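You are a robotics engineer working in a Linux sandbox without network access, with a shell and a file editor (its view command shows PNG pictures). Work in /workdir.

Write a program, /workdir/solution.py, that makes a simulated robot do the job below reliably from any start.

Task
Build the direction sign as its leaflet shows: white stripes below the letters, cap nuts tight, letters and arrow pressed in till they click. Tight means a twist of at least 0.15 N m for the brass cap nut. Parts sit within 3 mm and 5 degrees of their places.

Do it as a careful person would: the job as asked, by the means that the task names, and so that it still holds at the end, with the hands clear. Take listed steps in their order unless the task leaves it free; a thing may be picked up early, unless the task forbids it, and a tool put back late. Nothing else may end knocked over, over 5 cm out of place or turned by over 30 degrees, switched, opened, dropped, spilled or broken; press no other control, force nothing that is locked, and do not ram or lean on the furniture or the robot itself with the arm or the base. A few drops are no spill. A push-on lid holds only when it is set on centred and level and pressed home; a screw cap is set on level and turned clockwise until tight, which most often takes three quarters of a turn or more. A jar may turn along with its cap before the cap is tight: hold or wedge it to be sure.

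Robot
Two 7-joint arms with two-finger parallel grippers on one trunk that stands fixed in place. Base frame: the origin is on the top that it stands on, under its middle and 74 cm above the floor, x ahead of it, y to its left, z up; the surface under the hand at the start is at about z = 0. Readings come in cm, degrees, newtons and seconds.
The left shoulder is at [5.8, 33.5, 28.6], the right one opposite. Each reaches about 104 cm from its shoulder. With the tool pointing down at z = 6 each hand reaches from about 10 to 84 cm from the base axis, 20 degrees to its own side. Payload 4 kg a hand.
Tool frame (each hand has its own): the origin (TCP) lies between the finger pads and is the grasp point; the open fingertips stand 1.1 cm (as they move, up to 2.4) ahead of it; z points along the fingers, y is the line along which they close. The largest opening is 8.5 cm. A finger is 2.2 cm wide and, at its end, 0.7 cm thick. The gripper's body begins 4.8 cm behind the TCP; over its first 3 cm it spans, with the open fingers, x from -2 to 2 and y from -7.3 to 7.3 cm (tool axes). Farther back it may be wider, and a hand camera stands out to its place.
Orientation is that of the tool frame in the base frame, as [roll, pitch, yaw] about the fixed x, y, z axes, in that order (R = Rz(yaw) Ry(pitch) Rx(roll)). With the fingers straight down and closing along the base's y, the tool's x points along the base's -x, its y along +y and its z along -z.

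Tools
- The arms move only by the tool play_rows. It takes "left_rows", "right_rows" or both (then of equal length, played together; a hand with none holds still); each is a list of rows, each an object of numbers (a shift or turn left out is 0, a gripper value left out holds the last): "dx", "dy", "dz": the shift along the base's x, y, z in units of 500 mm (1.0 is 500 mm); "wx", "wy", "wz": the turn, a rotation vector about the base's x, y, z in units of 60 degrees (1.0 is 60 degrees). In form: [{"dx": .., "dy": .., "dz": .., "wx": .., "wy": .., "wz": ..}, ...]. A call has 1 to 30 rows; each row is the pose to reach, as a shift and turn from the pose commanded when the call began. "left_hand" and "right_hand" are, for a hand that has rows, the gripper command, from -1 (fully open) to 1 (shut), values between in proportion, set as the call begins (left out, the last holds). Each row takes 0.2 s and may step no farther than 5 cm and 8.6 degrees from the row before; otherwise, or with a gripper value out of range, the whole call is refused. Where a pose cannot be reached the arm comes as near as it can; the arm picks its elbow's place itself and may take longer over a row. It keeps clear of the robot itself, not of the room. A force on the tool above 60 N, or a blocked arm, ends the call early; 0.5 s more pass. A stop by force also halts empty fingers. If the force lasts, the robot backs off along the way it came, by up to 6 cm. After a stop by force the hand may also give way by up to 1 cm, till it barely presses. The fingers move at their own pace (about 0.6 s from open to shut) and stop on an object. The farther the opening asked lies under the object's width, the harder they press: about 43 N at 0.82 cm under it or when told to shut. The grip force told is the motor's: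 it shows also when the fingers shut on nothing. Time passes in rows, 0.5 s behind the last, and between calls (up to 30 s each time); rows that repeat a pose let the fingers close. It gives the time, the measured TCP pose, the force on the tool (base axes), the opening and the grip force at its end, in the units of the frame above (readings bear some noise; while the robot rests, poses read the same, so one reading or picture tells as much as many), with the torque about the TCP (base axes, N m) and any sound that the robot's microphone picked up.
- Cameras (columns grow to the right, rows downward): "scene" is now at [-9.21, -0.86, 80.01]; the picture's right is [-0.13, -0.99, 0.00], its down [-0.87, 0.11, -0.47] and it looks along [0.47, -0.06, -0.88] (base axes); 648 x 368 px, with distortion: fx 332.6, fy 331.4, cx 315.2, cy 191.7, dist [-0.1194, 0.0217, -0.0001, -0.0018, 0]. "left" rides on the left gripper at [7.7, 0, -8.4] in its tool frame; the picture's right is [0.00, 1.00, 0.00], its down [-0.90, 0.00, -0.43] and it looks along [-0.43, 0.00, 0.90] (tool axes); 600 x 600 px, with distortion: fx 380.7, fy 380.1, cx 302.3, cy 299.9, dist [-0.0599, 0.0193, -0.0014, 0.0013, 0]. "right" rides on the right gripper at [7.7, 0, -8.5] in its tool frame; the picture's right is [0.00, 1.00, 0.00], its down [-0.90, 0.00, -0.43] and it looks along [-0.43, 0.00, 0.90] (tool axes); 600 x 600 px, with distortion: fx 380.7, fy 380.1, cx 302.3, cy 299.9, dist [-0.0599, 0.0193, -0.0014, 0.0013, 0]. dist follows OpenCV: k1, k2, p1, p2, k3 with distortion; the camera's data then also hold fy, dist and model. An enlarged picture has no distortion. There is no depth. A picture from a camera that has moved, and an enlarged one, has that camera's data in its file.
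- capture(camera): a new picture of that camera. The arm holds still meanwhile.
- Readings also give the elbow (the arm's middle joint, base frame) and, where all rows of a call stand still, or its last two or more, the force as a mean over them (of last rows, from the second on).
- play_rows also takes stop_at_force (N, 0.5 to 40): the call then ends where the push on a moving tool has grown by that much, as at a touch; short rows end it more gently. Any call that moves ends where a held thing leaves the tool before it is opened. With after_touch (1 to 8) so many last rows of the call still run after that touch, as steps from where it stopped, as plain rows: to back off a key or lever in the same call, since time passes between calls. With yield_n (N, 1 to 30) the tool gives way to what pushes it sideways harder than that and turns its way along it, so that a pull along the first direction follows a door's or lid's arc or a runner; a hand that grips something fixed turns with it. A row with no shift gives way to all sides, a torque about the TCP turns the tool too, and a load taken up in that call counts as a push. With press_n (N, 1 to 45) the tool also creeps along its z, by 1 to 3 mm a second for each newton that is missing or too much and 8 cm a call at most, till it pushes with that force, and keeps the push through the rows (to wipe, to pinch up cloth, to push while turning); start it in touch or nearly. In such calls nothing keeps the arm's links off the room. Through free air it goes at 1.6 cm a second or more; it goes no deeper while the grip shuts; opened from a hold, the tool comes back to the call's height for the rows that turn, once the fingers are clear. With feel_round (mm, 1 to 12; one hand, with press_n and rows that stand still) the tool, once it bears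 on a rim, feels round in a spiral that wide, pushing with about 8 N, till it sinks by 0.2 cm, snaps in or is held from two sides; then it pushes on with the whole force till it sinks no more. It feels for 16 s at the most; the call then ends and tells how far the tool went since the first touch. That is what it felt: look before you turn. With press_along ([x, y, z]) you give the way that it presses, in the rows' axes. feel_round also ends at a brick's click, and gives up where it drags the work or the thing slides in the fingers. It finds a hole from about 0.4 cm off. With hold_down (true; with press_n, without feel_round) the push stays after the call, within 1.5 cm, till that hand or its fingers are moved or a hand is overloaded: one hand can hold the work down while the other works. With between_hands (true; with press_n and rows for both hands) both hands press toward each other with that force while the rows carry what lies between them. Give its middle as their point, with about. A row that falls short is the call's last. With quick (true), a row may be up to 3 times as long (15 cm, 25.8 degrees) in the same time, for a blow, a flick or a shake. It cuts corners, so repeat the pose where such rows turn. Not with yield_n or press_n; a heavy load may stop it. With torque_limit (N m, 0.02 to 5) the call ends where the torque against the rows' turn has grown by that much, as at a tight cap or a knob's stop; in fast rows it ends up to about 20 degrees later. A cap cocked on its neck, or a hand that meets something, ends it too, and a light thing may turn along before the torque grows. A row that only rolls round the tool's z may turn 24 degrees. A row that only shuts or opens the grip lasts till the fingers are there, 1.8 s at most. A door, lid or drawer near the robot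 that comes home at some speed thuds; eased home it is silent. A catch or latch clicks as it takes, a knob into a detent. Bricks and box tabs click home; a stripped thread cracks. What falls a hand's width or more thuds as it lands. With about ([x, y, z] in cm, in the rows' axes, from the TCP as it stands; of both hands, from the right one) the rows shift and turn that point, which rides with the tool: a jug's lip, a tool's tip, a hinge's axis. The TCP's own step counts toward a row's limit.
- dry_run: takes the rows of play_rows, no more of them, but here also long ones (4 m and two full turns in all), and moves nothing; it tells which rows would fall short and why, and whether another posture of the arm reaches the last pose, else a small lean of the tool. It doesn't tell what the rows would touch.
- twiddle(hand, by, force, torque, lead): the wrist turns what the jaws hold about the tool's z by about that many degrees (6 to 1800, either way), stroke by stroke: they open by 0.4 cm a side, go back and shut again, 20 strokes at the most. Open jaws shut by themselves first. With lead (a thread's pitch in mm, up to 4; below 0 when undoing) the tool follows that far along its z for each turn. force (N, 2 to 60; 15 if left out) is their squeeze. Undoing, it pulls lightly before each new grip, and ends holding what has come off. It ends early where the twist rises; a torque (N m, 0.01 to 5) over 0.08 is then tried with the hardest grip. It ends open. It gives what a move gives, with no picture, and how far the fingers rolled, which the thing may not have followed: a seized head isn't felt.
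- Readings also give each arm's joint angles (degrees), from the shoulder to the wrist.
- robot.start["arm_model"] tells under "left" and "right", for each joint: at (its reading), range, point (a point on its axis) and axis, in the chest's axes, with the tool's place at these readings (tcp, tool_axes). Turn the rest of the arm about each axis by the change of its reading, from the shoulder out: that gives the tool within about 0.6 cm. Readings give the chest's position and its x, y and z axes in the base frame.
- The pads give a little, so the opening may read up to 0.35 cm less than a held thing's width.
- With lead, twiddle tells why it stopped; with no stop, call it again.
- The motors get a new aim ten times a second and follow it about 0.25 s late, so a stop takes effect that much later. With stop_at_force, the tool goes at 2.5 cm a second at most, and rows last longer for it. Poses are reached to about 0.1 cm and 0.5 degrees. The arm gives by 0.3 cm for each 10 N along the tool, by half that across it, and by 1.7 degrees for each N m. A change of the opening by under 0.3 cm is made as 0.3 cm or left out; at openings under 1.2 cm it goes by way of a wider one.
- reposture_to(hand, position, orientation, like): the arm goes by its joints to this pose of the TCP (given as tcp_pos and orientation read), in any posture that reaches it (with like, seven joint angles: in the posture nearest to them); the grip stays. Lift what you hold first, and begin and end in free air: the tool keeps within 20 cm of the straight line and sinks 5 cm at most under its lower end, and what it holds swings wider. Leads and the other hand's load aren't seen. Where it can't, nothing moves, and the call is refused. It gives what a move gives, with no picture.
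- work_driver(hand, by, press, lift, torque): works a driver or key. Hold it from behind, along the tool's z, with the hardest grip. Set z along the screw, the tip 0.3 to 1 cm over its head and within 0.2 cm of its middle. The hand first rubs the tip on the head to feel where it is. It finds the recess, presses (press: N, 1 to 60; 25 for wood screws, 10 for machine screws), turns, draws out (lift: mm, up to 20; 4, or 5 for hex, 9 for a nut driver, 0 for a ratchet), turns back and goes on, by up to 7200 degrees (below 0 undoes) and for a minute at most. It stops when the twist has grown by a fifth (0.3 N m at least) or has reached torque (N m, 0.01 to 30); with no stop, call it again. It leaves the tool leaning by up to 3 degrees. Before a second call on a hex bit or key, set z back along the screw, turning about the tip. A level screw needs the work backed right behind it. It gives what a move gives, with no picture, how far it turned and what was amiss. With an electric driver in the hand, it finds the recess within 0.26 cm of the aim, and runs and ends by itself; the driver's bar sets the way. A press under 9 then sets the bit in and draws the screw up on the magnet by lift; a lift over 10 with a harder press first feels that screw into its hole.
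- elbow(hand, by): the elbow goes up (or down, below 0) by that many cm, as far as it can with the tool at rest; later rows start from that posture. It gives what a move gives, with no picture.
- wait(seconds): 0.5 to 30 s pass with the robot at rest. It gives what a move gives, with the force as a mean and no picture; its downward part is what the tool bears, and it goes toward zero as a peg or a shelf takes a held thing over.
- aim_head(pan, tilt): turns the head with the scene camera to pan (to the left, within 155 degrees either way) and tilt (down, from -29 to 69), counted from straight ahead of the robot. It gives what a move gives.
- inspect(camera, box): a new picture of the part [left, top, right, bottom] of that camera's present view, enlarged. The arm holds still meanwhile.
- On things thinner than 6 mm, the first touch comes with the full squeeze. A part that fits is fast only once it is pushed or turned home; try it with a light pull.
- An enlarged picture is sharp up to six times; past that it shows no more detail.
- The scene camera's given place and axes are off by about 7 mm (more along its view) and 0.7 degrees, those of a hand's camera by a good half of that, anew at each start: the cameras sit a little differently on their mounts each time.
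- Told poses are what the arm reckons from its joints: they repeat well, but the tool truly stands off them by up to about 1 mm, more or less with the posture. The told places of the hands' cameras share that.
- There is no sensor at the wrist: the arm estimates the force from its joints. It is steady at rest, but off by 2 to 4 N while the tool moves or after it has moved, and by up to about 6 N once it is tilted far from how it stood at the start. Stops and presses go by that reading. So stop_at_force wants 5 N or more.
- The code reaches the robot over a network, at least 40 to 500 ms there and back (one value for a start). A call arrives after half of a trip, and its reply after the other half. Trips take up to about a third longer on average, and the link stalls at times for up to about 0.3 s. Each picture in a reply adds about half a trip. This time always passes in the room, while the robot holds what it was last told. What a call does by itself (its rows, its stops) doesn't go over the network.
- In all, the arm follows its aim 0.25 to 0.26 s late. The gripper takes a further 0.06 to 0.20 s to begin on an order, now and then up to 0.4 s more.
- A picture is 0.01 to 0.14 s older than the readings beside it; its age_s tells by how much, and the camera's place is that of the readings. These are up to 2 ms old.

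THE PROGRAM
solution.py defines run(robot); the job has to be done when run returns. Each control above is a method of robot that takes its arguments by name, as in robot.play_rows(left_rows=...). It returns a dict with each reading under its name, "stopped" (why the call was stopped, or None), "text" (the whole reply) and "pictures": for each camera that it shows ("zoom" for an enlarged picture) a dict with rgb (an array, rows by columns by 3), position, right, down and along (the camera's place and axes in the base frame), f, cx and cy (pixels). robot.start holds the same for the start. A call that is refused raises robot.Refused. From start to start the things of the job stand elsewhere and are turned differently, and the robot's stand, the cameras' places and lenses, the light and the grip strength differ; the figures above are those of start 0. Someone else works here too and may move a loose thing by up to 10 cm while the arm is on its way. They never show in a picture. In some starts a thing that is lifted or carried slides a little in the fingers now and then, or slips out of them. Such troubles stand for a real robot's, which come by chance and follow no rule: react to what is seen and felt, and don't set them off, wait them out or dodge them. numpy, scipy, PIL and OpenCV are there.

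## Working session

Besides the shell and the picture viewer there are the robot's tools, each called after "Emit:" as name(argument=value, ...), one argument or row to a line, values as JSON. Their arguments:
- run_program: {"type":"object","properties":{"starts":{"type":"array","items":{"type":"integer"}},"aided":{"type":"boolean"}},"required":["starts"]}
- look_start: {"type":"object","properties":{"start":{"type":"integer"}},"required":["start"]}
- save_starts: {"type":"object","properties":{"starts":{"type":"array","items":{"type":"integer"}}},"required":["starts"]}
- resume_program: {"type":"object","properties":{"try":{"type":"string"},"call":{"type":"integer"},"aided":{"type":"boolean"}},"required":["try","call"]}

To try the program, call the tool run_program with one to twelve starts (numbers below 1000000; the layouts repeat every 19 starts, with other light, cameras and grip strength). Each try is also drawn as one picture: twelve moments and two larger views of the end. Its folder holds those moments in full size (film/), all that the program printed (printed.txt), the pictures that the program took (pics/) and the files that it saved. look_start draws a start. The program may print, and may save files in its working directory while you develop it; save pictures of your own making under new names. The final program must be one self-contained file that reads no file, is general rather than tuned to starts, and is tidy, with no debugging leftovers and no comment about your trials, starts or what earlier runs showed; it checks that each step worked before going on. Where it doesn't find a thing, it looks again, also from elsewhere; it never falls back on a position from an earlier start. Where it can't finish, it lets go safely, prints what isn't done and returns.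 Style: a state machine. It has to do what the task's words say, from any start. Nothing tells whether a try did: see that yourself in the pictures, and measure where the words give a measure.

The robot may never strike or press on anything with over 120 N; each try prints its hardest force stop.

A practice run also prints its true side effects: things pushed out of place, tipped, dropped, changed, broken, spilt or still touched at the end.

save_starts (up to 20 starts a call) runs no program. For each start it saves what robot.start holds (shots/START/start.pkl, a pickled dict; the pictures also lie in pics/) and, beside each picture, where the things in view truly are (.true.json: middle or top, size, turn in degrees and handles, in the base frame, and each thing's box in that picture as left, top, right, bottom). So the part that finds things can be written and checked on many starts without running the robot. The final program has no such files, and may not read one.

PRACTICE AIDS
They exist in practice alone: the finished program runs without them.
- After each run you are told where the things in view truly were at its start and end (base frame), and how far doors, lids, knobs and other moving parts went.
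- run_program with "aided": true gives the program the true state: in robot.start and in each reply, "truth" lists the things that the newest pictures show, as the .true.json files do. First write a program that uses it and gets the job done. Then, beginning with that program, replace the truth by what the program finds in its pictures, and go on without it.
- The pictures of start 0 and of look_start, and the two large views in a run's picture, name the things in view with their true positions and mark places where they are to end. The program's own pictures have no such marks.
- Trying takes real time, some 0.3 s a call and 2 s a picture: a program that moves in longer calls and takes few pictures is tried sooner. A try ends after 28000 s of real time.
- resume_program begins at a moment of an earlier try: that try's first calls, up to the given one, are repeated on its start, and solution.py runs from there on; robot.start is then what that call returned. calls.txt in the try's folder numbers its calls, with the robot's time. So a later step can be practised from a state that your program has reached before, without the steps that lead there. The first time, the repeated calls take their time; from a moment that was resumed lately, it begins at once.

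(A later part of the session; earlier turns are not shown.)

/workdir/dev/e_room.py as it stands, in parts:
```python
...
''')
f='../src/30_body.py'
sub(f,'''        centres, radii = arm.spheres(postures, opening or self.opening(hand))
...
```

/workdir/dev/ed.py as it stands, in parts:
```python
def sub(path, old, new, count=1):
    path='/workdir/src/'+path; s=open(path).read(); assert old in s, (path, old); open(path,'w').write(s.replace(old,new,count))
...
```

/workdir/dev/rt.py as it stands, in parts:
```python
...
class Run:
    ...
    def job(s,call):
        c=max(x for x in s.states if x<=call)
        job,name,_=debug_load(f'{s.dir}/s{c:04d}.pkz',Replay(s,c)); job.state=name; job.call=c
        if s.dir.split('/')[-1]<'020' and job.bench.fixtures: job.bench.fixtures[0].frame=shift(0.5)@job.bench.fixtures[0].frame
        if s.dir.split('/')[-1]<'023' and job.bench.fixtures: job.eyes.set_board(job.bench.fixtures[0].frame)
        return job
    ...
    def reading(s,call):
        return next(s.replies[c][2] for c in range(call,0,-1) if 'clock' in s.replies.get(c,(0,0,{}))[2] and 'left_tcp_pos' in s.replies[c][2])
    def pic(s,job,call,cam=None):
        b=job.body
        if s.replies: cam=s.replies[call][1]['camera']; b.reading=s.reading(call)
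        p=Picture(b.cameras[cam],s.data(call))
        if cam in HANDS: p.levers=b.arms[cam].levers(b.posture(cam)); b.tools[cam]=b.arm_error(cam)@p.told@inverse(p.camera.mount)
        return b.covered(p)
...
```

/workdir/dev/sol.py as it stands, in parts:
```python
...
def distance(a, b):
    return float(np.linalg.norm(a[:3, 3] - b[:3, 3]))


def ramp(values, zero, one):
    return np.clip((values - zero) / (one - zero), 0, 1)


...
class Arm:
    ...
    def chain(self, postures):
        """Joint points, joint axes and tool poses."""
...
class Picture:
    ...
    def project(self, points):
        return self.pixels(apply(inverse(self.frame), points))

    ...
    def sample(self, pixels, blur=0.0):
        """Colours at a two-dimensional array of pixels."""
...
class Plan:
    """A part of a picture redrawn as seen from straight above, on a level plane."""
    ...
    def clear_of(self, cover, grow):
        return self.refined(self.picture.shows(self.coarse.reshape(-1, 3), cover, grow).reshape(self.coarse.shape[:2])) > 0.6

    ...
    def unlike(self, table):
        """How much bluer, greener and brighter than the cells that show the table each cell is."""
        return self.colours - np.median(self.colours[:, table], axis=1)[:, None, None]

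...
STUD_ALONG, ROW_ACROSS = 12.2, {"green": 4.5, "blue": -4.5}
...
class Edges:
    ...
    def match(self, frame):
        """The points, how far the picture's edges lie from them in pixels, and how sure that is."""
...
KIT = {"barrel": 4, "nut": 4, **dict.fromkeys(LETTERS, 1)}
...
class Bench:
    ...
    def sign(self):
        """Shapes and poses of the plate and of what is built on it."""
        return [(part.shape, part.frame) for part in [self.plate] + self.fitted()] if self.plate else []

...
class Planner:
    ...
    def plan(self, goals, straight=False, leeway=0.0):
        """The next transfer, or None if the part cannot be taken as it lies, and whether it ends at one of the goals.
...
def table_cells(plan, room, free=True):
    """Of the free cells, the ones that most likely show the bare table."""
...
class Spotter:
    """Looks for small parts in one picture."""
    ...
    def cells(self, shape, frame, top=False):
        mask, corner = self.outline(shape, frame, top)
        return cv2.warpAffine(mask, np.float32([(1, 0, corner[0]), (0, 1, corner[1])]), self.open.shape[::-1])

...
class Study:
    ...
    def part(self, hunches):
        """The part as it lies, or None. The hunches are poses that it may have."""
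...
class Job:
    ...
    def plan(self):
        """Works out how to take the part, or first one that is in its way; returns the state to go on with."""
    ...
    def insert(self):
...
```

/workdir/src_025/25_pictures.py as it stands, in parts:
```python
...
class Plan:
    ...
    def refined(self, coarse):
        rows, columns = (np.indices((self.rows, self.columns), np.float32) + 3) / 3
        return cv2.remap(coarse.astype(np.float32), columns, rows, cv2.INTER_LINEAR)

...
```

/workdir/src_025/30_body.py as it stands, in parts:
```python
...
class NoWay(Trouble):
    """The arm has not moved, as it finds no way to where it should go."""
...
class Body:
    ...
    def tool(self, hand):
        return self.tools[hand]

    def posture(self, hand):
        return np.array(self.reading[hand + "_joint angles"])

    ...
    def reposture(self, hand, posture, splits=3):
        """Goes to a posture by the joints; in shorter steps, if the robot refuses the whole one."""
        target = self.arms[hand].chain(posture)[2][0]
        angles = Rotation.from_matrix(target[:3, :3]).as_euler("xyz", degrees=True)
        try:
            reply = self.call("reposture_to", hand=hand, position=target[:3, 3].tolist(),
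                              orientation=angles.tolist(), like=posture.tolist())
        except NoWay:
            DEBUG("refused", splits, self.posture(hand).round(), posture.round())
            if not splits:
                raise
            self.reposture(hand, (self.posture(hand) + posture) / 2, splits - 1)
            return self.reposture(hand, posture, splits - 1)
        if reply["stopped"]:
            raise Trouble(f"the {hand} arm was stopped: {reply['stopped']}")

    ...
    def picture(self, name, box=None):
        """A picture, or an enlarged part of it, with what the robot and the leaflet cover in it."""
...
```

```bash
cd /workdir; W=200 dev/L 025_start39 497 512 'plan|refined|gripped|TROUBLE|seen|studied'; echo; W=200 dev/L 025_start39 760 900 'plan|refined|gripped|TROUBLE|seen [lr]|studied|DROP|in hand'; cat dev/q43.py; cd dev; python3 q43.py 025_start48 I 746 765
```

```text
[497 1061s] gripped 0.0 36.7 [-1.9 2.6 0.8] [-0.009 -0.009 0.017 0.081 -0.032 -0.091]
[497 1061s] TROUBLE the fingers missed the nut [ 19.3 -62. 2.6] 0.0
[512 1069s] seen scene ('arrow', [58.7, 1.2, 1.4], 0.61)
[512 1069s] seen scene ('W', [38.4, 24.9, 1.3], 0.54) ('T', [27.6, 20.9, 1.2], 0.8) ('C', [26.3, -7.1, 1.6], 0.55) ('I', [15.4, 1.2, 0.6], 0.38)
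[512 1069s] seen scene ('E', [9.5, -7.4, 1.4], 0.52) ('X', [11.9, 17.7, 1.4], 0.46)
[512 1069s] seen scene
[512 1069s] seen scene
[512 1069s] seen scene
[512 1069s] seen scene ('nut', [27.1, -74.8, 0.6], 0.86)
[512 1069s] seen scene
[512 1069s] seen scene
[512 1069s] plan nut [ 27.1 -74.8 0.6] right by way of [36. -4. 0.] 0 cost 0.8 grasp 2.19 0 0.0 0.45 0.83

[763 1660s] seen left
[767 1676s] seen right
[771 1691s] seen left
[775 1708s] seen right
[779 1722s] seen left
[783 1731s] seen right
[786 1737s] seen right
[790 1748s] seen left
[794 1758s] seen right
[797 1764s] seen right
[800 1774s] seen right
[803 1782s] seen right
[807 1791s] seen left
[811 1801s] seen right
[815 1810s] seen left ('I', [15.6, 1.3, 0.6], 0.71)
[815 1810s] plan I [15.6 1.3 0.6] right by way of [36.5 -4.3 0.6] 90 cost 5.8 grasp 1.2 0 0 -0.1 1.0
[820 1827s] seen right
[820 1827s] TROUBLE 'NoneType' object has no attribute 'middle' [19.2 -4.5 14.1] 2.95
[823 1833s] seen right
[827 1844s] seen left
[830 1851s] seen left
[834 1862s] seen left
[838 1872s] seen right
[842 1880s] seen right
[846 1890s] seen left ('I', [15.6, 1.3, 1.1], 0.58)
[846 1890s] plan I [15.6 1.3 1.1] left by way of [36.5 -4.3 0.6] 90 cost 6.2 grasp 1.2 0 0 -0.1 1.0
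[848 1896s] seen left ('I', [15.5, 1.3, 0.6], 0.82)
[848 1896s] plan I [15.5 1.3 0.6] right by way of [36.5 -4.3 0.6] 90 cost 5.8 grasp 1.2 0 0 -0.1 1.0
[852 1908s] refined I [15.533 1.346 0.4 ] [-0.21 0.02 -0.05 -1.91 1.19 0.63] [0.91 0.78] [ -3. -23. -107. -119. -1. -3.] 1 3 tilt 89
[855 1914s] gripped 1.19 45.0 [0.2 2. 1.6] [-0.007 0.013 0.004 -0.051 -0.235 -0.059]
[859 1919s] in hand I [-1.251 0.296 -0.077 0.293 0.126 17.971] 0.51 opening 1.19
[860 1921s] TROUBLE the right hand fell short of its pose: stopped in row 1 (right hand): the held thing left the tool; the commanded pose is now the measured one [36. -4.1 6.1] 0.0
[864 1925s] seen right ('I', [35.8, -4.1, 0.6], 0.85)
[877 1929s] plan I [35.8 -4.3 0.6] right final [ 37.6 -24.1 3.6] 0 cost 4.7 grasp 4.2 -40 0.41 0.07 0.56
[880 1958s] seen right ('I', [35.8, -4.1, 0.6], 0.84)
[880 1958s] plan I [35.8 -4.1 0.6] right final [ 37.6 -24.1 3.6] 0 cost 4.6 grasp 4.2 -40 0.41 0.07 0.56
[882 1960s] refined I [35.82 -4.123 0.382] [ 0.22 0.01 -0.02 0.07 0.01 -0.01] [0.99 0.91] [141. 11. -10. 118. 136. 136.] 1 3 tilt 90
[882 1960s] plan I [35.8 -4.1 0.4] right final [ 37.6 -24.1 3.6] 0 cost 5.9 grasp 4.2 40 -0.55 -0.1 0.37
[885 1964s] refined I [35.821 -4.117 0.412] [ 0.03 0.01 0. 0.06 -0. -0.01] [0.99 0.93] [156. 124. -6. 18. 148. 148.] 1 3 tilt 90
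[888 1970s] gripped 4.21 45.0 [-0.4 3.8 4.2] [ 0.035 -0.066 -0.01 -0.316 -0.131 -0.281]
[893 1979s] TESTDROP I [ 38.3 -21.5 9.5]
[893 1979s] TROUBLE test drop [ 38.3 -21.5 9.5] 8.39
from rt import *
import sys
# q43 run call kind: the Spotter on one recorded picture, round the true place
r=Run(sys.argv[1]); ims=[]; sol.DEBUG_LEVEL=int(os.environ.get('D',2))
for a in sys.argv[3:]:
    c=max(k for k in r.files if k<=int(a)); j=r.job(c); p=r.pic(j,c); kind=sys.argv[2]
    name={'arrow':'arrow','nut':'nut','barrel':'barrel'}.get(kind,'letter '+kind.lower())
    t=next(t for k in list(range(c,c+600))+list(range(c,0,-1)) if k in r.replies for t in r.replies[k][2].get('truth',[]) if t['name'].endswith(name)); print(c,t)
    m=np.array(t['centre']); j.bench.loose=[q for q in j.bench.loose if q.kind in ROW_ACROSS]
    S=Spotter(p,j.bench,j.body.room,m[:2]-9,m[:2]+9); found=S.parts(j.bench.wanted())
    print([(q.kind,q.middle.round(1),round(angle_between(q.frame[:3,2],UP)),round(q.worth,2)) for q in found])
    u,v=p.project(m[None])[0].astype(int); h=int(4*p.scale(m)); im=lines(p,[(q.shape,q.frame) for q in found]); ims.append(im[max(v-h,0):v+h,max(u-h,0):u+h])
    ims.append(np.repeat((Spotter(p,j.bench,j.body.room,m[:2]-5,m[:2]+5).evidence['brass' if kind=='nut' else 'white']*255).astype(np.uint8)[:,:,None],3,2))
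mont(ims,'../view/a.png',cols=min(6,len(ims)),size=int(os.environ.get('S',260)))
746 {'name': 'white letter i', 'centre': [28.3, -10.0, 4.2], 'size': [1.2, 4.2, 2.0], 'yaw': 165.0, 'tilt': 90, 'foot_top_z': [3.6, 4.8]}
  blob white [28.  -9.6  1. ] 12.4
  -> None
[]
765 {'name': 'white letter i', 'centre': [28.3, -10.0, 4.2], 'size': [1.2, 4.2, 2.0], 'yaw': 165.0, 'tilt': 90, 'foot_top_z': [3.6, 4.8]}
  blob white [28.1 -9.5  1. ] 12.7
  -> None
[]
```

```bash
cd /workdir; W=160 dev/L 025_start39 690 765 'plan|TROUBLE|seen .*\(|studied|DROP' | head -20; cd dev; D=3 python3 q43.py 025_start39 I 820 | cut -c1-200
```

```text
[712 1530s] plan I [15.4 1.2 0.6] right by way of [36.5 -4.3 0.6] 90 cost 5.9 grasp 1.2 0 0 -0.1 1.0
[716 1545s] TROUBLE 'NoneType' object has no attribute 'middle' [19. -4.6 14.1] 2.95
[719 1552s] TROUBLE 'NoneType' object has no attribute 'middle' [ 54.7 -40.1 15.4] 2.95
[732 1556s] seen scene ('arrow', [58.7, 1.2, 1.4], 0.61)
[732 1556s] seen scene ('W', [38.4, 24.9, 1.3], 0.54) ('T', [27.6, 20.9, 1.2], 0.85) ('C', [26.3, -7.1, 1.6], 0.54) ('I', [15.4, 1.2, 0.6], 0.38)
[732 1556s] seen scene ('E', [9.5, -7.4, 1.4], 0.52) ('X', [11.9, 17.7, 1.4], 0.37)
[732 1556s] plan I [15.4 1.2 0.6] right by way of [36.5 -4.3 0.6] 90 cost 5.8 grasp 1.2 0 0 -0.1 1.0
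[735 1587s] TROUBLE 'NoneType' object has no attribute 'middle' [19. -4.7 14. ] 2.95
820 {'name': 'white letter i', 'centre': [15.8, 1.6, 0.6], 'size': [1.2, 4.2, 2.0], 'yaw': 35.0, 'tilt': 90, 'foot_top_z': [0.0, 1.2]}
[]
```

View /workdir/view/a.png

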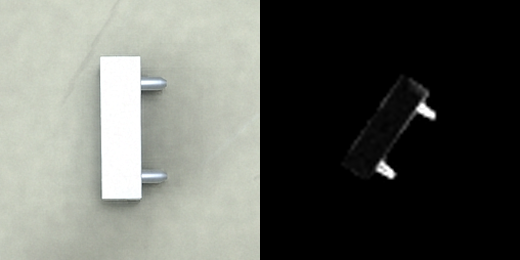

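```bash
cd /workdir; cat src/60_finding.py; sed -n 75,130p src/25_pictures.py
```

```text
# ---------------------------------------------------------------- finding the large things

def likeness(kind, bluer, greener, brighter):
    """From 0 to 1, how much colours, taken relative to the table's, look like a kind of thing."""
    if kind == "green":
        return ramp(greener, 0.15, 0.4) * ramp(greener - bluer, -0.25, -0.05)
    if kind == "blue":
        return ramp(bluer, 0.5, 0.8) * ramp(bluer - greener, 0.25, 0.45)
    if kind == "board":
        return ramp(greener, -0.08, -0.18)
    if kind == "nut":
        return ramp(bluer, -0.4, -0.7) * ramp(greener - 0.3 * bluer, -0.1, -0.02)
    grey = ramp(bluer, 0.04, 0.12) * ramp(bluer, 0.65, 0.5) * ramp(greener, 0.35, 0.25)
    return grey * ramp(brighter, -0.1, -0.4) if kind == "plate" else grey


def best_patch(plan, evidence, length, width, yaws):
    """The rectangle that stands out most from the rim round it, and by how much, up to 1."""
    signed = ((2 * evidence - 1) * plan.visible).astype(np.float32)
    half = math.ceil((math.hypot(length, width) / 2 + 2.5) * plan.scale)
    offsets = np.stack(np.meshgrid(*[np.arange(-half, half + 1) / plan.scale] * 2), axis=-1)
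    best = (-1.0, None)
    for yaw in yaws:
        gaps = box_gap(offsets @ turn((0, 0, yaw))[:2, :2], (-length / 2, -width / 2), (length / 2, width / 2))
        inside = ramp(gaps * plan.scale, 0.5, -0.5)
        rim = (gaps < 1.5) - inside
        kernel = (inside / inside.sum() - rim / rim.sum()) / 2
        _, score, _, pixel = cv2.minMaxLoc(cv2.filter2D(signed, -1, kernel, borderType=cv2.BORDER_CONSTANT))
        if score > best[0]:
            best = (score, pose(plan.places(pixel) * (1, 1, 0)) @ spin(z=yaw))
    return best


def table_cells(plan, room, free=True):
    """Of the free cells, the ones that most likely show the bare table."""
    cells = free & plan.visible & (room.on_table(plan.cells) if room.table else box_gap(plan.cells, (0, -40, -9), (50, 40, 9)) < 0)
    if cells.sum() < 50:
        return cells
    bluer, greener, brighter = plan.colours
    cells &= (greener > -0.2) & (greener < 0.15) & (brighter > np.percentile(brighter[cells], 80) - 0.7)
    counts, bins = np.histogram(bluer[cells], np.arange(-0.8, 0.3, 0.02))
    return cells & (np.abs(bluer - bins[np.convolve(counts, (1, 2, 3, 2, 1), "same").argmax()]) < 0.08)


def find_large(kind, picture, room, low, high, bearing=()):
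    """The pose of the board, the plate or a slat that lies between two corners, or None.
    It may bear things of other kinds."""
    shape, slat = SHAPES[kind], kind in ROW_ACROSS
    plan = Plan(picture, low, high, REST_TOP * slat + shape.top, 2.5)
    table = table_cells(plan, room)
    if not table.any():
        return None
    colours = plan.unlike(table)
    glare = 0.55 * likeness("white", *colours) * ramp(colours[2], -0.7, -0.4)
    evidence = np.max([likeness(name, *colours) for name in (kind, *bearing)] + [glare] * (kind != "board"), axis=0)
    yaws = (0,) if kind == "board" else range(-180, 0, 3)
    score, frame = best_patch(plan, evidence, *(shape.high - shape.low)[:2], yaws)
    DEBUG("large", kind, round(score, 2))
    if score < 0.5:
        return None
    ways = [shift(z=REST_TOP * slat) @ frame @ spin(z=yaw) for yaw in (0, 180)[:1 + slat]]
    found, share = max((fit(shape, way, [picture], LEVEL, (0.4, 0.3, 0.2, 0.1, 0.05)) for way in ways), key=lambda way: way[1])
    if slat and share < 0.6:        # it may have left its rests and lie at any height and slant
        for way, level in itertools.product(ways, (0, 1.5, 3, 4.5)):
            ray = way[:3, 3] - picture.eye
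            other, better = fit(shape, pose(ray * (level - REST_TOP) / ray[2]) @ way, [picture], (3, 3, 1, 5, 5, 5),
                                (0.8, 0.6, 0.4, 0.3, 0.2, 0.1, 0.05))
            if better > share + 0.1:
                found, share = other, better - 0.1
    DEBUG("large fit", kind, found[:3, 3].round(1), round(heading(found)), round(angle_between(found[:3, 2], UP), 1), round(share, 2))
    return found


def find_leaflet(picture, room):
    """The frame in the middle of the leaflet's foot, or None."""
    low, high = room.table
    plan = Plan(picture, (15, low[1]), high, 0.0, 2.5)
    bluer, greener, brighter = plan.unlike(table_cells(plan, room))
    paper = ramp(bluer, 0.03, 0.09) * ramp(bluer, 0.45, 0.35) * ramp(brighter, -0.6, -0.35)
    signed = ((2 * paper - 1) * plan.visible).astype(np.float32)
    offsets = np.stack(np.meshgrid(*[np.arange(-62, 63) / plan.scale] * 2), axis=-1)
    best = (0.4, None)
    for yaw in np.arange(-30, 30.1, 1.5):
        x, y = np.moveaxis(offsets @ turn((0, 0, yaw))[:2, :2], -1, 0)
        sheet = (x > 0) & (x < 2.5) & (np.abs(y) < LEAFLET_WIDTH / 2)
        rim = (x > -1.5) & (x < 2.5) & (np.abs(y) < LEAFLET_WIDTH / 2 + 2) & ~sheet
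        kernel = (sheet / sheet.sum() - rim / rim.sum()) / 2
        _, score, _, pixel = cv2.minMaxLoc(cv2.filter2D(signed, -1, kernel, borderType=cv2.BORDER_CONSTANT))
        if score > best[0]:
            best = (score, pose(plan.places(pixel)) @ spin(z=yaw))
    DEBUG("leaflet", round(best[0], 2))
    return best[1]
        along = np.clip(unit(rays) @ centres.T, 0, np.linalg.norm(rays, axis=1)[:, None])
        aside = np.sum(centres ** 2, axis=1) - 2 * along * (unit(rays) @ centres.T) + along ** 2
        shown[shown] = (aside > (self.spheres[:, 3] + grow) ** 2).all(axis=1)
        for shape, frame in (*cover, *self.cover):
            back = inverse(frame)
            shown[shown] = ~shape.hides(apply(back, points[shown]), apply(back, eye), grow)
        return shown

    def scale(self, point):
        """Pixels to the centimetre at a point."""
        return self.focal[0] / max(apply(inverse(self.frame), point)[2], 1.0)

    def sample(self, pixels, blur=0.0):
        """Colours at a two-dimensional array of pixels."""
        blur = round(blur * 2) / 2
        if blur not in self.smoothed:
            image = self.rgb.astype(np.float32)
            self.smoothed[blur] = cv2.GaussianBlur(image, (0, 0), blur) if blur else image
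        pixels = pixels.astype(np.float32)
        return cv2.remap(self.smoothed[blur], pixels[..., 0], pixels[..., 1], cv2.INTER_LINEAR,
                         borderMode=cv2.BORDER_REPLICATE)


class Plan:
    """A part of a picture redrawn as seen from straight above, on a level plane."""

    def __init__(self, picture, low, high, height, scale):
        self.picture, self.low, self.scale, self.height = picture, np.array(low, float), scale, height
        self.columns, self.rows = np.ceil((np.array(high) - self.low) * scale).astype(int)
        self.coarse = self.places(np.stack(np.meshgrid(np.arange(-3, self.columns + 6, 3), np.arange(-3, self.rows + 6, 3)), axis=-1))
        self.cells = self.places(np.moveaxis(np.indices((self.rows, self.columns))[::-1], 0, -1))
        self.visible = self.clear_of((), 0.4)
        blur = 0.4 * picture.scale(self.coarse.mean(axis=(0, 1))) / scale
        logs = np.log(picture.sample(self.refined(picture.project(self.coarse)), np.clip(blur, 1, 4)) + 8)
        self.colours = np.stack([logs[..., 2] - logs[..., 0], logs[..., 1] - logs[..., 0], logs.mean(axis=-1)])

    def refined(self, coarse):
        rows, columns = (np.indices((self.rows, self.columns), np.float32) + 3) / 3
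        return cv2.remap(coarse.astype(np.float32), columns, rows, cv2.INTER_LINEAR)

    def clear_of(self, cover, grow):
        return self.refined(self.picture.shows(self.coarse.reshape(-1, 3), cover, grow).reshape(self.coarse.shape[:2])) > 0.6

    def places(self, pixels):
        xy = np.asarray(pixels) / self.scale + self.low
        return np.concatenate([xy, np.full((*xy.shape[:-1], 1), self.height)], axis=-1)

    def pixels(self, points):
        """Where points of any height show on the plan."""
        eye = self.picture.eye
        rays = points - eye
        return (eye[:2] + rays[..., :2] * ((self.height - eye[2]) / rays[..., 2:]) - self.low) * self.scale

    def unlike(self, table):
        """How much bluer, greener and brighter than the cells that show the table each cell is."""
        return self.colours - np.median(self.colours[:, table], axis=1)[:, None, None]
```

```bash
cd /workdir/dev; cat > q53.py <<'EOF'
from rt import *
import sys,glob
sol.DEBUG_LEVEL=0
# colour of the white parts' tops relative to the table, for all 'look' pictures of runs
for name in sys.argv[1:]:
    r=Run(name); out=[]
    for line in open(r.dir+'/log.txt'):
        m=re.match(r'\[(\d+) .*\] seen (left|right)',line)
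        if not m: continue
        c=max(k for k in r.files if k<=int(m.group(1)))
        if r.replies[c][0]!='inspect' or r.replies[c][1]['camera']=='scene': continue
        j=r.job(c); p=r.pic(j,c)
        if not j.part or j.part.kind not in KIT or j.part.kind=='nut': continue
        mid=j.part.middle
        try: plan=Plan(p,mid[:2]-9,mid[:2]+9,1.0,8)
        except Exception: continue
        S=Spotter(p,j.bench,j.body.room,mid[:2]-9,mid[:2]+9); plan=S.plan
        dark = ~plan.clear_of([(part.shape, part.frame) for part in j.bench.loose if part.kind in ROW_ACROSS] + j.bench.sign(), 0.3)
        table=table_cells(plan,j.body.room,~dark)
        if table.sum()<200: continue
        col=plan.unlike(table); cells=cv2.erode(S.cells(j.part.shape,j.part.frame,True),np.ones((3,3)))>0
        if not cells.any(): continue
        rgb=p.sample(p.project(plan.cells[cells])[None],1)[0]; tab=p.sample(p.project(plan.cells[table][::20])[None],1)[0]
        print(name,c,p.camera.name,j.part.kind,'rel',np.median(col[:,cells],axis=1).round(2),'rgb',np.median(rgb,axis=0).round(),'table',np.median(tab,axis=0).round(),'p99.5 bright',np.percentile(col[2][table],99.5).round(2))
EOF
sed -i '2i import re' q53.py; python3 q53.py 025_start39 2>&1 | tail -22; python3 q53.py 024_start34 025_start48 2>&1 | awk 'NR%2==0' | tail -20
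```

```text
025_start39 902 right I rel [ 0.56  0.87 -0.93] rgb [31. 88. 58.] table [153. 157. 146.] p99.5 bright 0.11
025_start39 997 left I rel [0.11 0.02 0.47] rgb [217. 237. 248.] table [138. 149. 140.] p99.5 bright 0.17
025_start39 1016 left I rel [0.06 0.   0.41] rgb [236. 254. 254.] table [157. 169. 159.] p99.5 bright 0.42
025_start39 1025 right I rel [0.23 0.15 0.21] rgb [173. 208. 210.] table [159. 163. 152.] p99.5 bright 0.1
025_start39 1082 right I rel [ 0.    0.   -0.03] rgb [184. 189. 177.] table [190. 195. 182.] p99.5 bright 0.04
025_start39 1099 left E rel [ 0.16  0.04 -0.01] rgb [125. 141. 149.] table [135. 146. 136.] p99.5 bright 0.33
025_start39 1112 left E rel [ 0.62  0.18 -0.58] rgb [ 64.  80. 113.] table [148. 159. 151.] p99.5 bright 0.1
025_start39 1214 left E rel [0.15 0.03 0.28] rgb [206. 230. 244.] table [163. 174. 165.] p99.5 bright 0.11
025_start39 1234 left E rel [0.12 0.02 0.39] rgb [202. 222. 232.] table [141. 151. 143.] p99.5 bright 0.07
025_start39 1251 right E rel [0.16 0.04 0.26] rgb [167. 177. 187.] table [136. 138. 128.] p99.5 bright 0.13
025_start39 1285 right X rel [0.11 0.02 0.29] rgb [215. 224. 231.] table [167. 171. 159.] p99.5 bright 0.11
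025_start39 1316 right T rel [0.15 0.04 0.18] rgb [176. 187. 196.] table [157. 160. 148.] p99.5 bright 0.19
025_start39 1328 right T rel [0.15 0.04 0.24] rgb [206. 219. 230.] table [171. 175. 164.] p99.5 bright 0.07
025_start39 1430 left T rel [0.15 0.03 0.32] rgb [161. 180. 192.] table [122. 131. 123.] p99.5 bright 0.25
025_start39 1465 left W rel [ 0.05 -0.01  0.23] rgb [239. 254. 254.] table [191. 206. 195.] p99.5 bright 0.23
025_start39 1614 left W rel [0.11 0.02 0.27] rgb [220. 241. 251.] table [174. 188. 177.] p99.5 bright 0.1
025_start39 1624 left W rel [0.12 0.02 0.28] rgb [218. 239. 250.] table [170. 183. 173.] p99.5 bright 0.11
025_start39 1626 left W rel [0.13 0.02 0.19] rgb [214. 236. 248.] table [185. 199. 187.] p99.5 bright 0.1
025_start39 1658 left C rel [0.14 0.03 0.33] rgb [215. 238. 252.] table [162. 175. 166.] p99.5 bright 0.15
025_start39 1669 left C rel [ 0.3   0.36 -0.69] rgb [62. 99. 80.] table [152. 163. 156.] p99.5 bright 0.16
025_start39 1685 left C rel [ 0.22  0.05 -0.58] rgb [ 85.  97. 110.] table [173. 186. 177.] p99.5 bright 0.07
025_start39 1842 left C rel [ 0.22  0.06 -0.59] rgb [73. 84. 95.] table [151. 162. 154.] p99.5 bright 0.07
024_start34 125 left barrel rel [0.18 0.03 0.14] rgb [124. 129. 133.] table [115. 115. 100.] p99.5 bright 0.32
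024_start34 174 left barrel rel [ 0.2   0.06 -0.17] rgb [83. 88. 90.] table [109. 108.  95.] p99.5 bright 0.29
025_start48 120 right barrel rel [-0.    0.    0.06] rgb [138. 144. 131.] table [129. 134. 123.] p99.5 bright 0.16
025_start48 149 right barrel rel [0.21 0.05 0.08] rgb [132. 145. 157.] table [133. 139. 126.] p99.5 bright 0.19
025_start48 288 left barrel rel [ 0.19  0.05 -0.02] rgb [121. 133. 142.] table [134. 139. 129.] p99.5 bright 0.13
025_start48 742 left I rel [0.16 0.03 0.31] rgb [159. 172. 181.] table [123. 128. 117.] p99.5 bright 0.13
025_start48 864 right I rel [0.16 0.03 0.29] rgb [145. 157. 163.] table [112. 118. 107.] p99.5 bright 0.19
025_start48 1040 left E rel [0.16 0.03 0.11] rgb [131. 141. 147.] table [126. 130. 119.] p99.5 bright 0.12
025_start48 1085 right E rel [0.17 0.04 0.1 ] rgb [134. 146. 151.] table [127. 132. 118.] p99.5 bright 0.09
025_start48 1233 left X rel [ 0.21  0.05 -0.03] rgb [101. 114. 145.] table [118. 123. 114.] p99.5 bright 0.11
025_start48 1533 left X rel [0.21 0.05 0.04] rgb [109. 124. 157.] table [122. 127. 117.] p99.5 bright 0.12
```

```bash
cd /workdir/dev; cat > /tmp/e1.py <<'EOF'
import sys; sys.path.insert(0,'/workdir/dev')
from ed import *
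sub('25_pictures.py','''        logs = np.log(picture.sample(self.refined(picture.project(self.coarse)), np.clip(blur, 1, 4)) + 8)
''','''        colours = picture.sample(self.refined(picture.project(self.coarse)), np.clip(blur, 1, 4))
        logs, self.clipped = np.log(colours + 8), ramp(colours[..., 2], 240, 250)
''')
sub('25_pictures.py','''        """How much bluer, greener and brighter than the cells that show the table each cell is."""
        return self.colours - np.median(self.colours[:, table], axis=1)[:, None, None]
''','''        """How much bluer, greener and brighter than the cells that show the table each cell is.
        White is a little bluer than the table, also where the picture is too bright to show that."""
        bluer, greener, brighter = self.colours - np.median(self.colours[:, table], axis=1)[:, None, None]
        return np.stack([bluer + self.clipped * ramp(brighter, 0.05, 0.12) * np.maximum(0.15 - bluer, 0), greener, brighter])
''')
sub('30_body.py','''        """Goes to a posture by the joints; in shorter steps, if the robot refuses the whole one."""
        target = self.arms[hand].chain(posture)[2][0]
        angles = Rotation.from_matrix(target[:3, :3]).as_euler("xyz", degrees=True)
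        try:
''','''        """Goes to a posture by the joints; in shorter steps, if the tool swings wide or the robot refuses the whole one."""
        half_way, target = self.arms[hand].chain(np.array([(self.posture(hand) + posture) / 2, posture]))[2]
        angles = Rotation.from_matrix(target[:3, :3]).as_euler("xyz", degrees=True)
        try:
            if splits and distance(half_way, (self.tool(hand) + target) / 2) > 25:
                raise NoWay("the swing is too wide")
''')
EOF
python3 /tmp/e1.py; cd ..; ./mk.sh; cd dev;  D=2 python3 q43.py 025_start39 I 820 716 735| cut -c1-200; cat > q54.py <<'EOF'
from rt import *
import sys,re
# deviation of the joint path from the chord, and the time taken, for all reposture calls
rows=[]
for name in sys.argv[1:]:
    r=Run(name); j=r.job(r.states[1])
    for c,(n,k,rep) in r.replies.items():
        if n=='reposture_to' and 'clock' in rep:
            b=r.reading(c-1); h=k['hand']; q0=np.array(b[h+'_joint angles']); q1=np.array(k['like']); a=j.body.arms[h]
            T=a.chain(np.array([q0,(q0+q1)/2,q1]))[2]
            rows.append((np.linalg.norm(T[1][:3,3]-(T[0]+T[2])[:3,3]/2),np.abs(q1-q0).max(),rep['clock']-b['clock'],np.abs(np.array(rep[h+'_joint angles'])-q1).max()))
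rows=np.array(rows)
for lo,hi in ((0,5),(5,10),(10,15),(15,20),(20,25),(25,30),(30,40),(40,99)):
    m=rows[(rows[:,0]>=lo)&(rows[:,0]<hi)]
    if len(m): print(lo,hi,len(m),'time ratio',np.percentile(m[:,2]/(m[:,1]/20+0.7),[10,50,90,100]).round(2),'end err',m[:,3].max().round())
EOF
python3 q54.py 025_start44 025_start48 025_start39 024_start24 024_start27
```

```text
3045 solution.py
820 {'name': 'white letter i', 'centre': [15.8, 1.6, 0.6], 'size': [1.2, 4.2, 2.0], 'yaw': 35.0, 'tilt': 90, 'foot_top_z': [0.0, 1.2]}
  blob white [15.7  1.6  1. ] 4.3
  -> ('I', 0.74)
[('I', array([15.6,  1.4,  0.6]), 90, 0.74)]
716 {'name': 'white letter i', 'centre': [15.8, 1.6, 0.6], 'size': [1.2, 4.2, 2.0], 'yaw': 35.0, 'tilt': 90, 'foot_top_z': [0.0, 1.2]}
  blob white [15.6  1.7  1. ] 4.2
  -> ('I', 0.7)
[('I', array([15.5,  1.5,  0.6]), 90, 0.7)]
735 {'name': 'white letter i', 'centre': [15.8, 1.6, 0.6], 'size': [1.2, 4.2, 2.0], 'yaw': 35.0, 'tilt': 90, 'foot_top_z': [0.0, 1.2]}
  blob white [15.6  1.6  1. ] 4.3
  -> ('I', 0.69)
[('I', array([15.5,  1.4,  0.6]), 90, 0.69)]Traceback (most recent call last):
  File "/workdir/dev/q54.py", line 9, in <module>
    b=r.reading(c-1); h=k['hand']; q0=np.array(b[h+'_joint angles']); q1=np.array(k['like']); a=j.body.arms[h]
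  File "/workdir/dev/rt.py", line 31, in reading
    return next(s.replies[c][2] for c in range(call,0,-1) if 'clock' in s.replies.get(c,(0,0,{}))[2] and 'left_tcp_pos' in s.replies[c][2])
StopIteration
```

```bash
cd /workdir/dev; sed -i "s/if n=='reposture_to' and 'clock' in rep:/if n=='reposture_to' and 'clock' in rep and c>8:/" q54.py; python3 q54.py 025_start44 025_start48 025_start39 024_start24 024_start27
```

```text
0 5 118 time ratio [0.96 1.05 1.41 2.21] end err 30.0
5 10 114 time ratio [0.92 1.03 1.76 5.06] end err 14.0
10 15 125 time ratio [0.91 1.04 1.71 3.9 ] end err 114.0
15 20 154 time ratio [0.89 0.97 1.1  5.14] end err 23.0
20 25 62 time ratio [0.93 0.99 1.49 4.12] end err 7.0
25 30 6 time ratio [0.9  1.07 1.16 1.22] end err 6.0
30 40 20 time ratio [0.98 1.05 2.14 2.31] end err 142.0
40 99 9 time ratio [0.98 1.07 1.55 1.75] end err 7.0
```

```bash
cd /workdir; W=200 dev/L 024_start34 0 3000 'TROUBLE|left the tool' | head -12; cat exp/drop2.py; cat src/00_debug.py
```

```text
[270 449s] > play_rows ['stopped in row 5 (left hand): the held thing left the tool; the commanded pose is now the measured one']
[270 449s] TROUBLE the left hand fell short of its pose: stopped in row 5 (left hand): the held thing left the tool; the commanded pose is now the measured one [ 32.2 -13.7 14.8] 0.0
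[280 458s] TROUBLE the nut is not in its seat [ 26.7 -17.2 18.2] 0.0
[364 646s] TROUBLE the nut is not where it was [ 23.8 -14.9 8.8] 3.0

# practice only: lets parts fall over the sign, to try the recovery
_aim, _dropped, _rng = Job.aim, {}, None
def aim(self):
    global _rng
    body, hand, kind = self.body, self.hand, self.part.kind
    if _rng is None: _rng = np.random.default_rng(int(abs(self.bench.plate.frame[0, 3]) * 1e4) + DROP_SEED)
    first = kind not in _dropped; _dropped[kind] = 1
    if first and _rng.uniform() < DROP_P.get(kind, DROP_P["letter"]):
        for _ in range(20):
            goal = self.tool_for(0)
            spot = apply(self.bench.plate.frame, (_rng.uniform(-12, 12), _rng.uniform(-8, 8), _rng.uniform(9, 14)))
            if kind in ROW_ACROSS: spot = goal[:3, 3] + (*_rng.uniform(-8, 8, 2), 9)
            target = pose(spot) @ spin(*_rng.uniform(-12, 12, 2) * (kind not in ROW_ACROSS), _rng.uniform(-40, 40)) @ pose((0, 0, 0), goal[:3, :3])
            target = body.raised(hand, target)
            if body.reach(hand, [target], TRAVEL_FLOOR)[0] is not None:
                body.travel(hand, target); body.grip(hand, 8.4, 3)
                DEBUG("TESTDROP", kind, target[:3, 3].round(1))
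                raise Trouble("test drop")
    return _aim(self)
Job.aim = aim
DROP_SEED, DROP_P = 0, {"letter": 0.9, "nut": 0.6, "barrel": 0.5, "green": 0.15, "blue": 0.15}

import pickle, time, os
np.set_printoptions(precision=3, suppress=True, linewidth=200, legacy="1.25")
DEBUG_LEVEL = 1
DEBUG_STATE = {"calls": 0, "clock": 0.0, "file": None, "t0": time.time(), "truth": None}
def DEBUG(*a, level=1):
    f = DEBUG_STATE["file"]
    if f is None:
        if level <= DEBUG_LEVEL: print(*a)
    else:
        print(f"{'  ' * (level - 1)}[{DEBUG_STATE['calls']} {DEBUG_STATE['clock']:.0f}s]", *a, file=f, flush=True)
def DEBUG_PIC(name, picture, items=(), cover=()):
    if DEBUG_STATE["file"] is None: return
    im = picture.rgb.copy()
    for sh, T in items:
        e = Edges(picture, sh, T, 0.03, cover); s = e.match(T)[2]
        for (u, v), w in zip(e.pixels, s): cv2.circle(im, (int(u * 16), int(v * 16)), 20, (0, 200, 0) if w > .5 else (255, 0, 0), -1, cv2.LINE_AA, 4)
    cv2.imwrite(f"d{DEBUG_STATE['calls']:04d}_{name}.jpg", im[:, :, ::-1])
class DebugRobot:
    def __init__(self, robot):
        self.real, self.start, self.Refused = robot, robot.start, robot.Refused
        DEBUG_STATE["file"] = open("log.txt", "w"); DEBUG_STATE["truth"] = robot.start.get("truth")
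    def __getattr__(self, name):
        f = getattr(self.real, name)
        def g(**k):
            DEBUG_STATE["calls"] += 1
            r = f(**k)
            with open("replies.pkl", "ab") as out:
                pickle.dump((DEBUG_STATE["calls"], name, k, {a: ({n: {x: y for x, y in p.items() if x != "rgb"} for n, p in b.items()} if a == "pictures" else b) for a, b in r.items()}), out)
            DEBUG_STATE["clock"] = r.get("clock", DEBUG_STATE["clock"]); DEBUG_STATE["truth"] = r.get("truth", DEBUG_STATE["truth"])
            if name not in ("capture", "inspect") and any(not l.startswith(("left_", "right_", "chest", "head", "clock", "truth", "left joints", "right joints", "stops so far")) for l in r["text"].split("\n") if l): DEBUG("   >", name, [l.replace("the force on the tool changed by as much as was asked; the commanded pose now lies on the row's line, as far along as the tool got", "touch") for l in r["text"].split("\n") if not l.startswith(("left_", "right_", "chest", "head", "clock", "truth", "left joints", "right joints"))])
            return r
        return g
DEBUG_RESUME = None      # (run folder, call)
DEBUG_STOP = None        # function(job, state) -> True to end the run
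class DebugEnd(BaseException): pass
def debug_ids():
    ids = {("shape", k): v for k, v in SHAPES.items()}
    ids.update({("pinch", k, i): p for k, ps in PINCHES.items() for i, p in enumerate(ps)})
    return ids
def debug_dump(obj, path):
    back = {id(v): k for k, v in debug_ids().items()}
    class P(pickle.Pickler):
        def persistent_id(self, o): return ("robot",) if isinstance(o, DebugRobot) else back.get(id(o))
        def reducer_override(self, o):
            if isinstance(o, Picture): o.smoothed = {}
            return NotImplemented
    import gzip
    with gzip.open(path, "wb", 1) as f: P(f).dump(obj)
def debug_load(path, robot=None):
    ids = debug_ids(); ids[("robot",)] = robot
    class U(pickle.Unpickler):
        def persistent_load(self, k): return ids[tuple(k)]
        def find_class(self, m, n): return globals()[n] if n in globals() and not m.startswith(("numpy", "builtins", "copy", "scipy")) else super().find_class(m, n)
    import gzip
    with gzip.open(path, "rb") as f: return U(f).load()
def DEBUG_STEP(job, state):
    DEBUG("==", state.__name__, job.part.kind if job.part else "", job.hand, f"cpu {time.process_time():.0f}")
    if DEBUG_STATE["file"] is not None:
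        import sys
        sys.modules.setdefault(Job.__module__, type(sys)(Job.__module__)).__dict__.update({k: v for k, v in globals().items() if isinstance(v, type)})
        debug_dump((job, state.__name__, DEBUG_STATE["calls"]), f"s{DEBUG_STATE['calls']:04d}.pkz")
    if DEBUG_STOP and DEBUG_STOP(job, state): raise DebugEnd()
def DEBUG_RUN(robot, job):
    import traceback
    try:
        if DEBUG_RESUME:
            job, name, DEBUG_STATE["calls"] = debug_load(f"/workdir/runs/{DEBUG_RESUME[0]}/s{DEBUG_RESUME[1]:04d}.pkz", robot)
            job.body.tools = {h: tool_pose(job.body.reading, h) for h in HANDS}
            if not hasattr(job.body, "aims"): job.body.aims = dict(job.body.tools)
            job.run(getattr(job, DEBUG_RESUME[2] if len(DEBUG_RESUME) > 2 else name))
        else:
            job.run(job.set_up)
    except DebugEnd: pass
    except Exception:
        DEBUG(traceback.format_exc()); print("CRASH", traceback.format_exc()[-300:])
    print("end at call", DEBUG_STATE["calls"], "clock", DEBUG_STATE["clock"], "cpu", round(time.process_time()), "MB", __import__("resource").getrusage(0).ru_maxrss // 1024)
Camera.offsets = np.zeros(7); Picture.levers = np.zeros((7, 4, 4))
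```

```bash
cd /workdir; W=170 dev/L 024_start34 270 520 'plan|refined|gripped|TROUBLE|seen .*\(|studied|seated|== (check|tighten|rel|review|fin)' | head -50; tail -5 runs/024_start34/log.txt | cut -c1-200
```

```text
[270 449s] TROUBLE the left hand fell short of its pose: stopped in row 5 (left hand): the held thing left the tool; the commanded pose is now the measured one [ 32.2 -13
[271 450s] == check nut left cpu 49
[272 450s] seated nut [-0.001 -0.008 1.213 0.025 -0. -0. ] 0.14 [ 34.985 -26.543 -0.066] -97.92
[278 456s] seated nut [ 0.002 -0.004 -0.106 0.008 0.004 0. ] 0.09 [ 34.981 -26.517 0.044] -98.0
[280 458s] seen left ('I', [30.0, -13.5, 5.6], 0.26) ('nut', [28.5, -15.4, 4.6], 0.37)
[280 458s] TROUBLE the nut is not in its seat [ 26.7 -17.2 18.2] 0.0
[280 458s] plan nut [ 46.1 -71.4 0.6] right final [ 37.7 -39.2 3.7] 0 cost 0.3 grasp 2.19 0 0.0 0.45 0.83
[284 473s] seen right ('nut', [46.0, -71.2, 0.6], 0.94)
[284 473s] plan nut [ 46. -71.2 0.6] right final [ 37.7 -39.2 3.7] 0 cost 0.3 grasp 2.19 0 0.0 0.45 0.83
[287 477s] refined nut [ 46.034 -71.193 0.562] [ 0.01 -0. -0.02 -0.03 -0.36 0. ] [1. 0.98] [ 70. -29. -36. -12. -2. 1. -16. -25. -34. -46. -18. -9. -33. 64. 81.] 0 14 til
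[290 483s] gripped 2.16 40.4 [0. 0.1 0.9] [ 0.06 0.039 -0.026 0.146 -0.042 0.204]
[306 502s] == tighten nut right cpu 61
[345 596s] seated nut [ 0.015 -0.01 0.044 0.081 0.047 -0.002] 0.93 [ 34.958 -26.413 -0.051] -97.76
[354 615s] seated nut [ 0.022 -0.022 0.056 0.089 0.017 0.008] 0.94 [ 34.939 -26.406 -0.05 ] -97.77
[354 615s] == release nut right cpu 62
[355 616s] == check nut right cpu 63
[356 616s] seated nut [ 0.018 -0.025 0.071 0.121 0.013 0.003] 0.91 [ 34.951 -26.42 -0.049] -97.78
[356 616s] plan nut [ 28.5 -15.4 4.6] left by way of [36. -4. 0.] 0 cost 4.6 grasp 2.19 -45 -0.55 -0.0 0.54
[361 631s] seen left ('nut', [28.6, -15.6, 4.7], 0.35)
[361 631s] plan nut [ 28.6 -15.6 4.7] left by way of [36. -4. 0.] 0 cost 4.2 grasp 2.19 45 0.55 0.1 0.61
[364 646s] refined nut [ 28.533 -15.618 4.644] [-0.1 0. 0.02 -0.08 1.93 -0. ] [0.91 0.32] [ -92. -84. -111. -122. -67. -85. -63. -61. -91. -98. -54. -108. -85. -105. -28.
[364 646s] TROUBLE the nut is not where it was [ 23.8 -14.9 8.8] 3.0
[380 654s] seen scene ('C', [46.3, 23.9, 1.3], 0.74) ('X', [52.3, 16.5, 1.5], 0.61) ('T', [50.6, 4.0, 2.0], 0.77)
[380 654s] seen scene ('E', [26.3, 25.3, 1.4], 0.73)
[380 654s] seen scene ('arrow', [19.2, -9.1, 1.4], 0.82) ('I', [19.9, 9.6, 0.6], 0.65)
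[380 654s] seen scene ('nut', [28.1, -15.5, 3.0], 0.45)
[380 654s] plan nut [ 28.1 -15.5 3. ] left by way of [36. -4. 0.] 0 cost 0.4 grasp 2.19 0 0.55 0.45 0.83
[383 669s] seen left ('nut', [28.3, -15.5, 2.1], 0.37)
[383 669s] plan nut [ 28.3 -15.5 2.1] left by way of [36. -4. 0.] 0 cost 4.6 grasp 2.19 45 0.55 0.05 0.54
[385 683s] refined nut [ 28.355 -15.476 2.206] [ 0.07 0. -0.04 -0.02 -4.67 -179.94] [0.9 0.86] [-46. -19. -87. -78. -54. -69. -21. -2. -78. -59. -39. -92. -44. -77. -6.] 
[385 683s] plan nut [ 28.4 -15.5 2.2] left by way of [36. -4. 0.] 0 cost 4.3 grasp 2.19 45 0.55 0.1 0.61
[388 688s] refined nut [ 28.35 -15.469 2.223] [-0. 0.01 0.01 -0.04 1.83 0. ] [0.9 0.88] [-44. -42. -62. -76. -46. -67. -25. -18. -73. -59. -41. -59. -18. -52. 13.] 0 14 t
[391 694s] gripped 2.21 40.0 [-0.7 -1.5 0.9] [-0.037 -0.008 -0.023 -0.125 0.22 -0.049]
[400 707s] plan nut [36. -4. 0.5] right final [ 32.3 -13.9 3.6] 0 cost 0.2 grasp 2.19 0 0.0 0.4 0.83
[405 719s] seen right ('nut', [36.2, -3.8, 0.6], 0.95)
[405 719s] plan nut [36.2 -3.8 0.6] left final [ 32.3 -13.9 3.6] 0 cost 0.2 grasp 2.19 0 0.0 0.45 0.83
[409 733s] refined nut [36.177 -3.828 0.812] [ 0.04 -0.01 0.23 -0.45 0.08 -0. ] [1. 0.85] [ 35. -53. -60. -61. -47. -69. -63. -72. -72. -52. -31. -58. -58. 4. 45.] 0 14 t
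[412 739s] gripped 2.16 39.4 [-0.8 0.2 -0.2] [-0.012 0.018 0.014 -0.122 0.129 0.056]
[423 753s] == tighten nut left cpu 111
[462 849s] seated nut [ 0.022 -0.046 0.083 -0.002 0.163 0.001] 0.91 [ 35.035 -26.461 -0.003] -97.94
[471 870s] seated nut [ 0.023 -0.026 0.088 0.018 0.151 -0.015] 0.92 [ 35.011 -26.477 -0.003] -98.01
[471 870s] == release nut left cpu 112
[472 872s] == check nut left cpu 112
[473 872s] seated nut [ 0.021 -0.027 0.125 -0.016 0.095 0.006] 0.91 [ 35.003 -26.486 -0.003] -98.06
[480 889s] seen right ('nut', [14.4, -58.7, 0.6], 0.74) ('nut', [19.6, -58.1, 0.6], 0.83)
[480 889s] plan nut [ 19.6 -58.1 0.6] right final [ 41.2 -15. 3.6] 0 cost 1.2 grasp 2.19 0 0.0 0.45 0.83
[482 894s] seen right ('nut', [14.3, -58.6, 0.6], 0.74) ('nut', [19.5, -58.1, 0.6], 0.87)
[482 894s] plan nut [ 19.5 -58.1 0.6] right final [ 41.2 -15. 3.6] 0 cost 1.3 grasp 2.19 0 0.0 0.45 0.83
[484 897s] refined nut [ 19.517 -58.105 0.572] [ 0.01 0.01 -0.01 0.08 -0.24 0. ] [0.99 0.98] [ 67. -17. -10. -23. -46. -40. -37. -41. -30. -48. -40. -15. -17. 52. 76.] 0 
[487 902s] gripped 2.21 39.8 [-1.1 0. 0.2] [-0.028 -0.026 0.025 -0.247 -0.136 -0.293]
[734 1419s] plate [ 34.964 -26.513   0.028] -98.08 [-0.015  0.044  0.01  -0.035  0.006  0.067] 0.66 0.65
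[734 1419s] review nut [ 0.03 -0.02  0.   -0.01  0.03  0.  ] 0.72
[734 1419s] review nut [-0.   -0.03 -0.    0.04 -0.02 -0.01] 0.87
[734 1419s] == finish  left cpu 283
  [735 1424s] rows left 17 want [  0. -25.   0.  75.   0. 108.  35.] pred [ 17. -25.   3.  75.   7. 109.  24.] got [ 17. -26.   3.  75.   7. 108.  24.]
```

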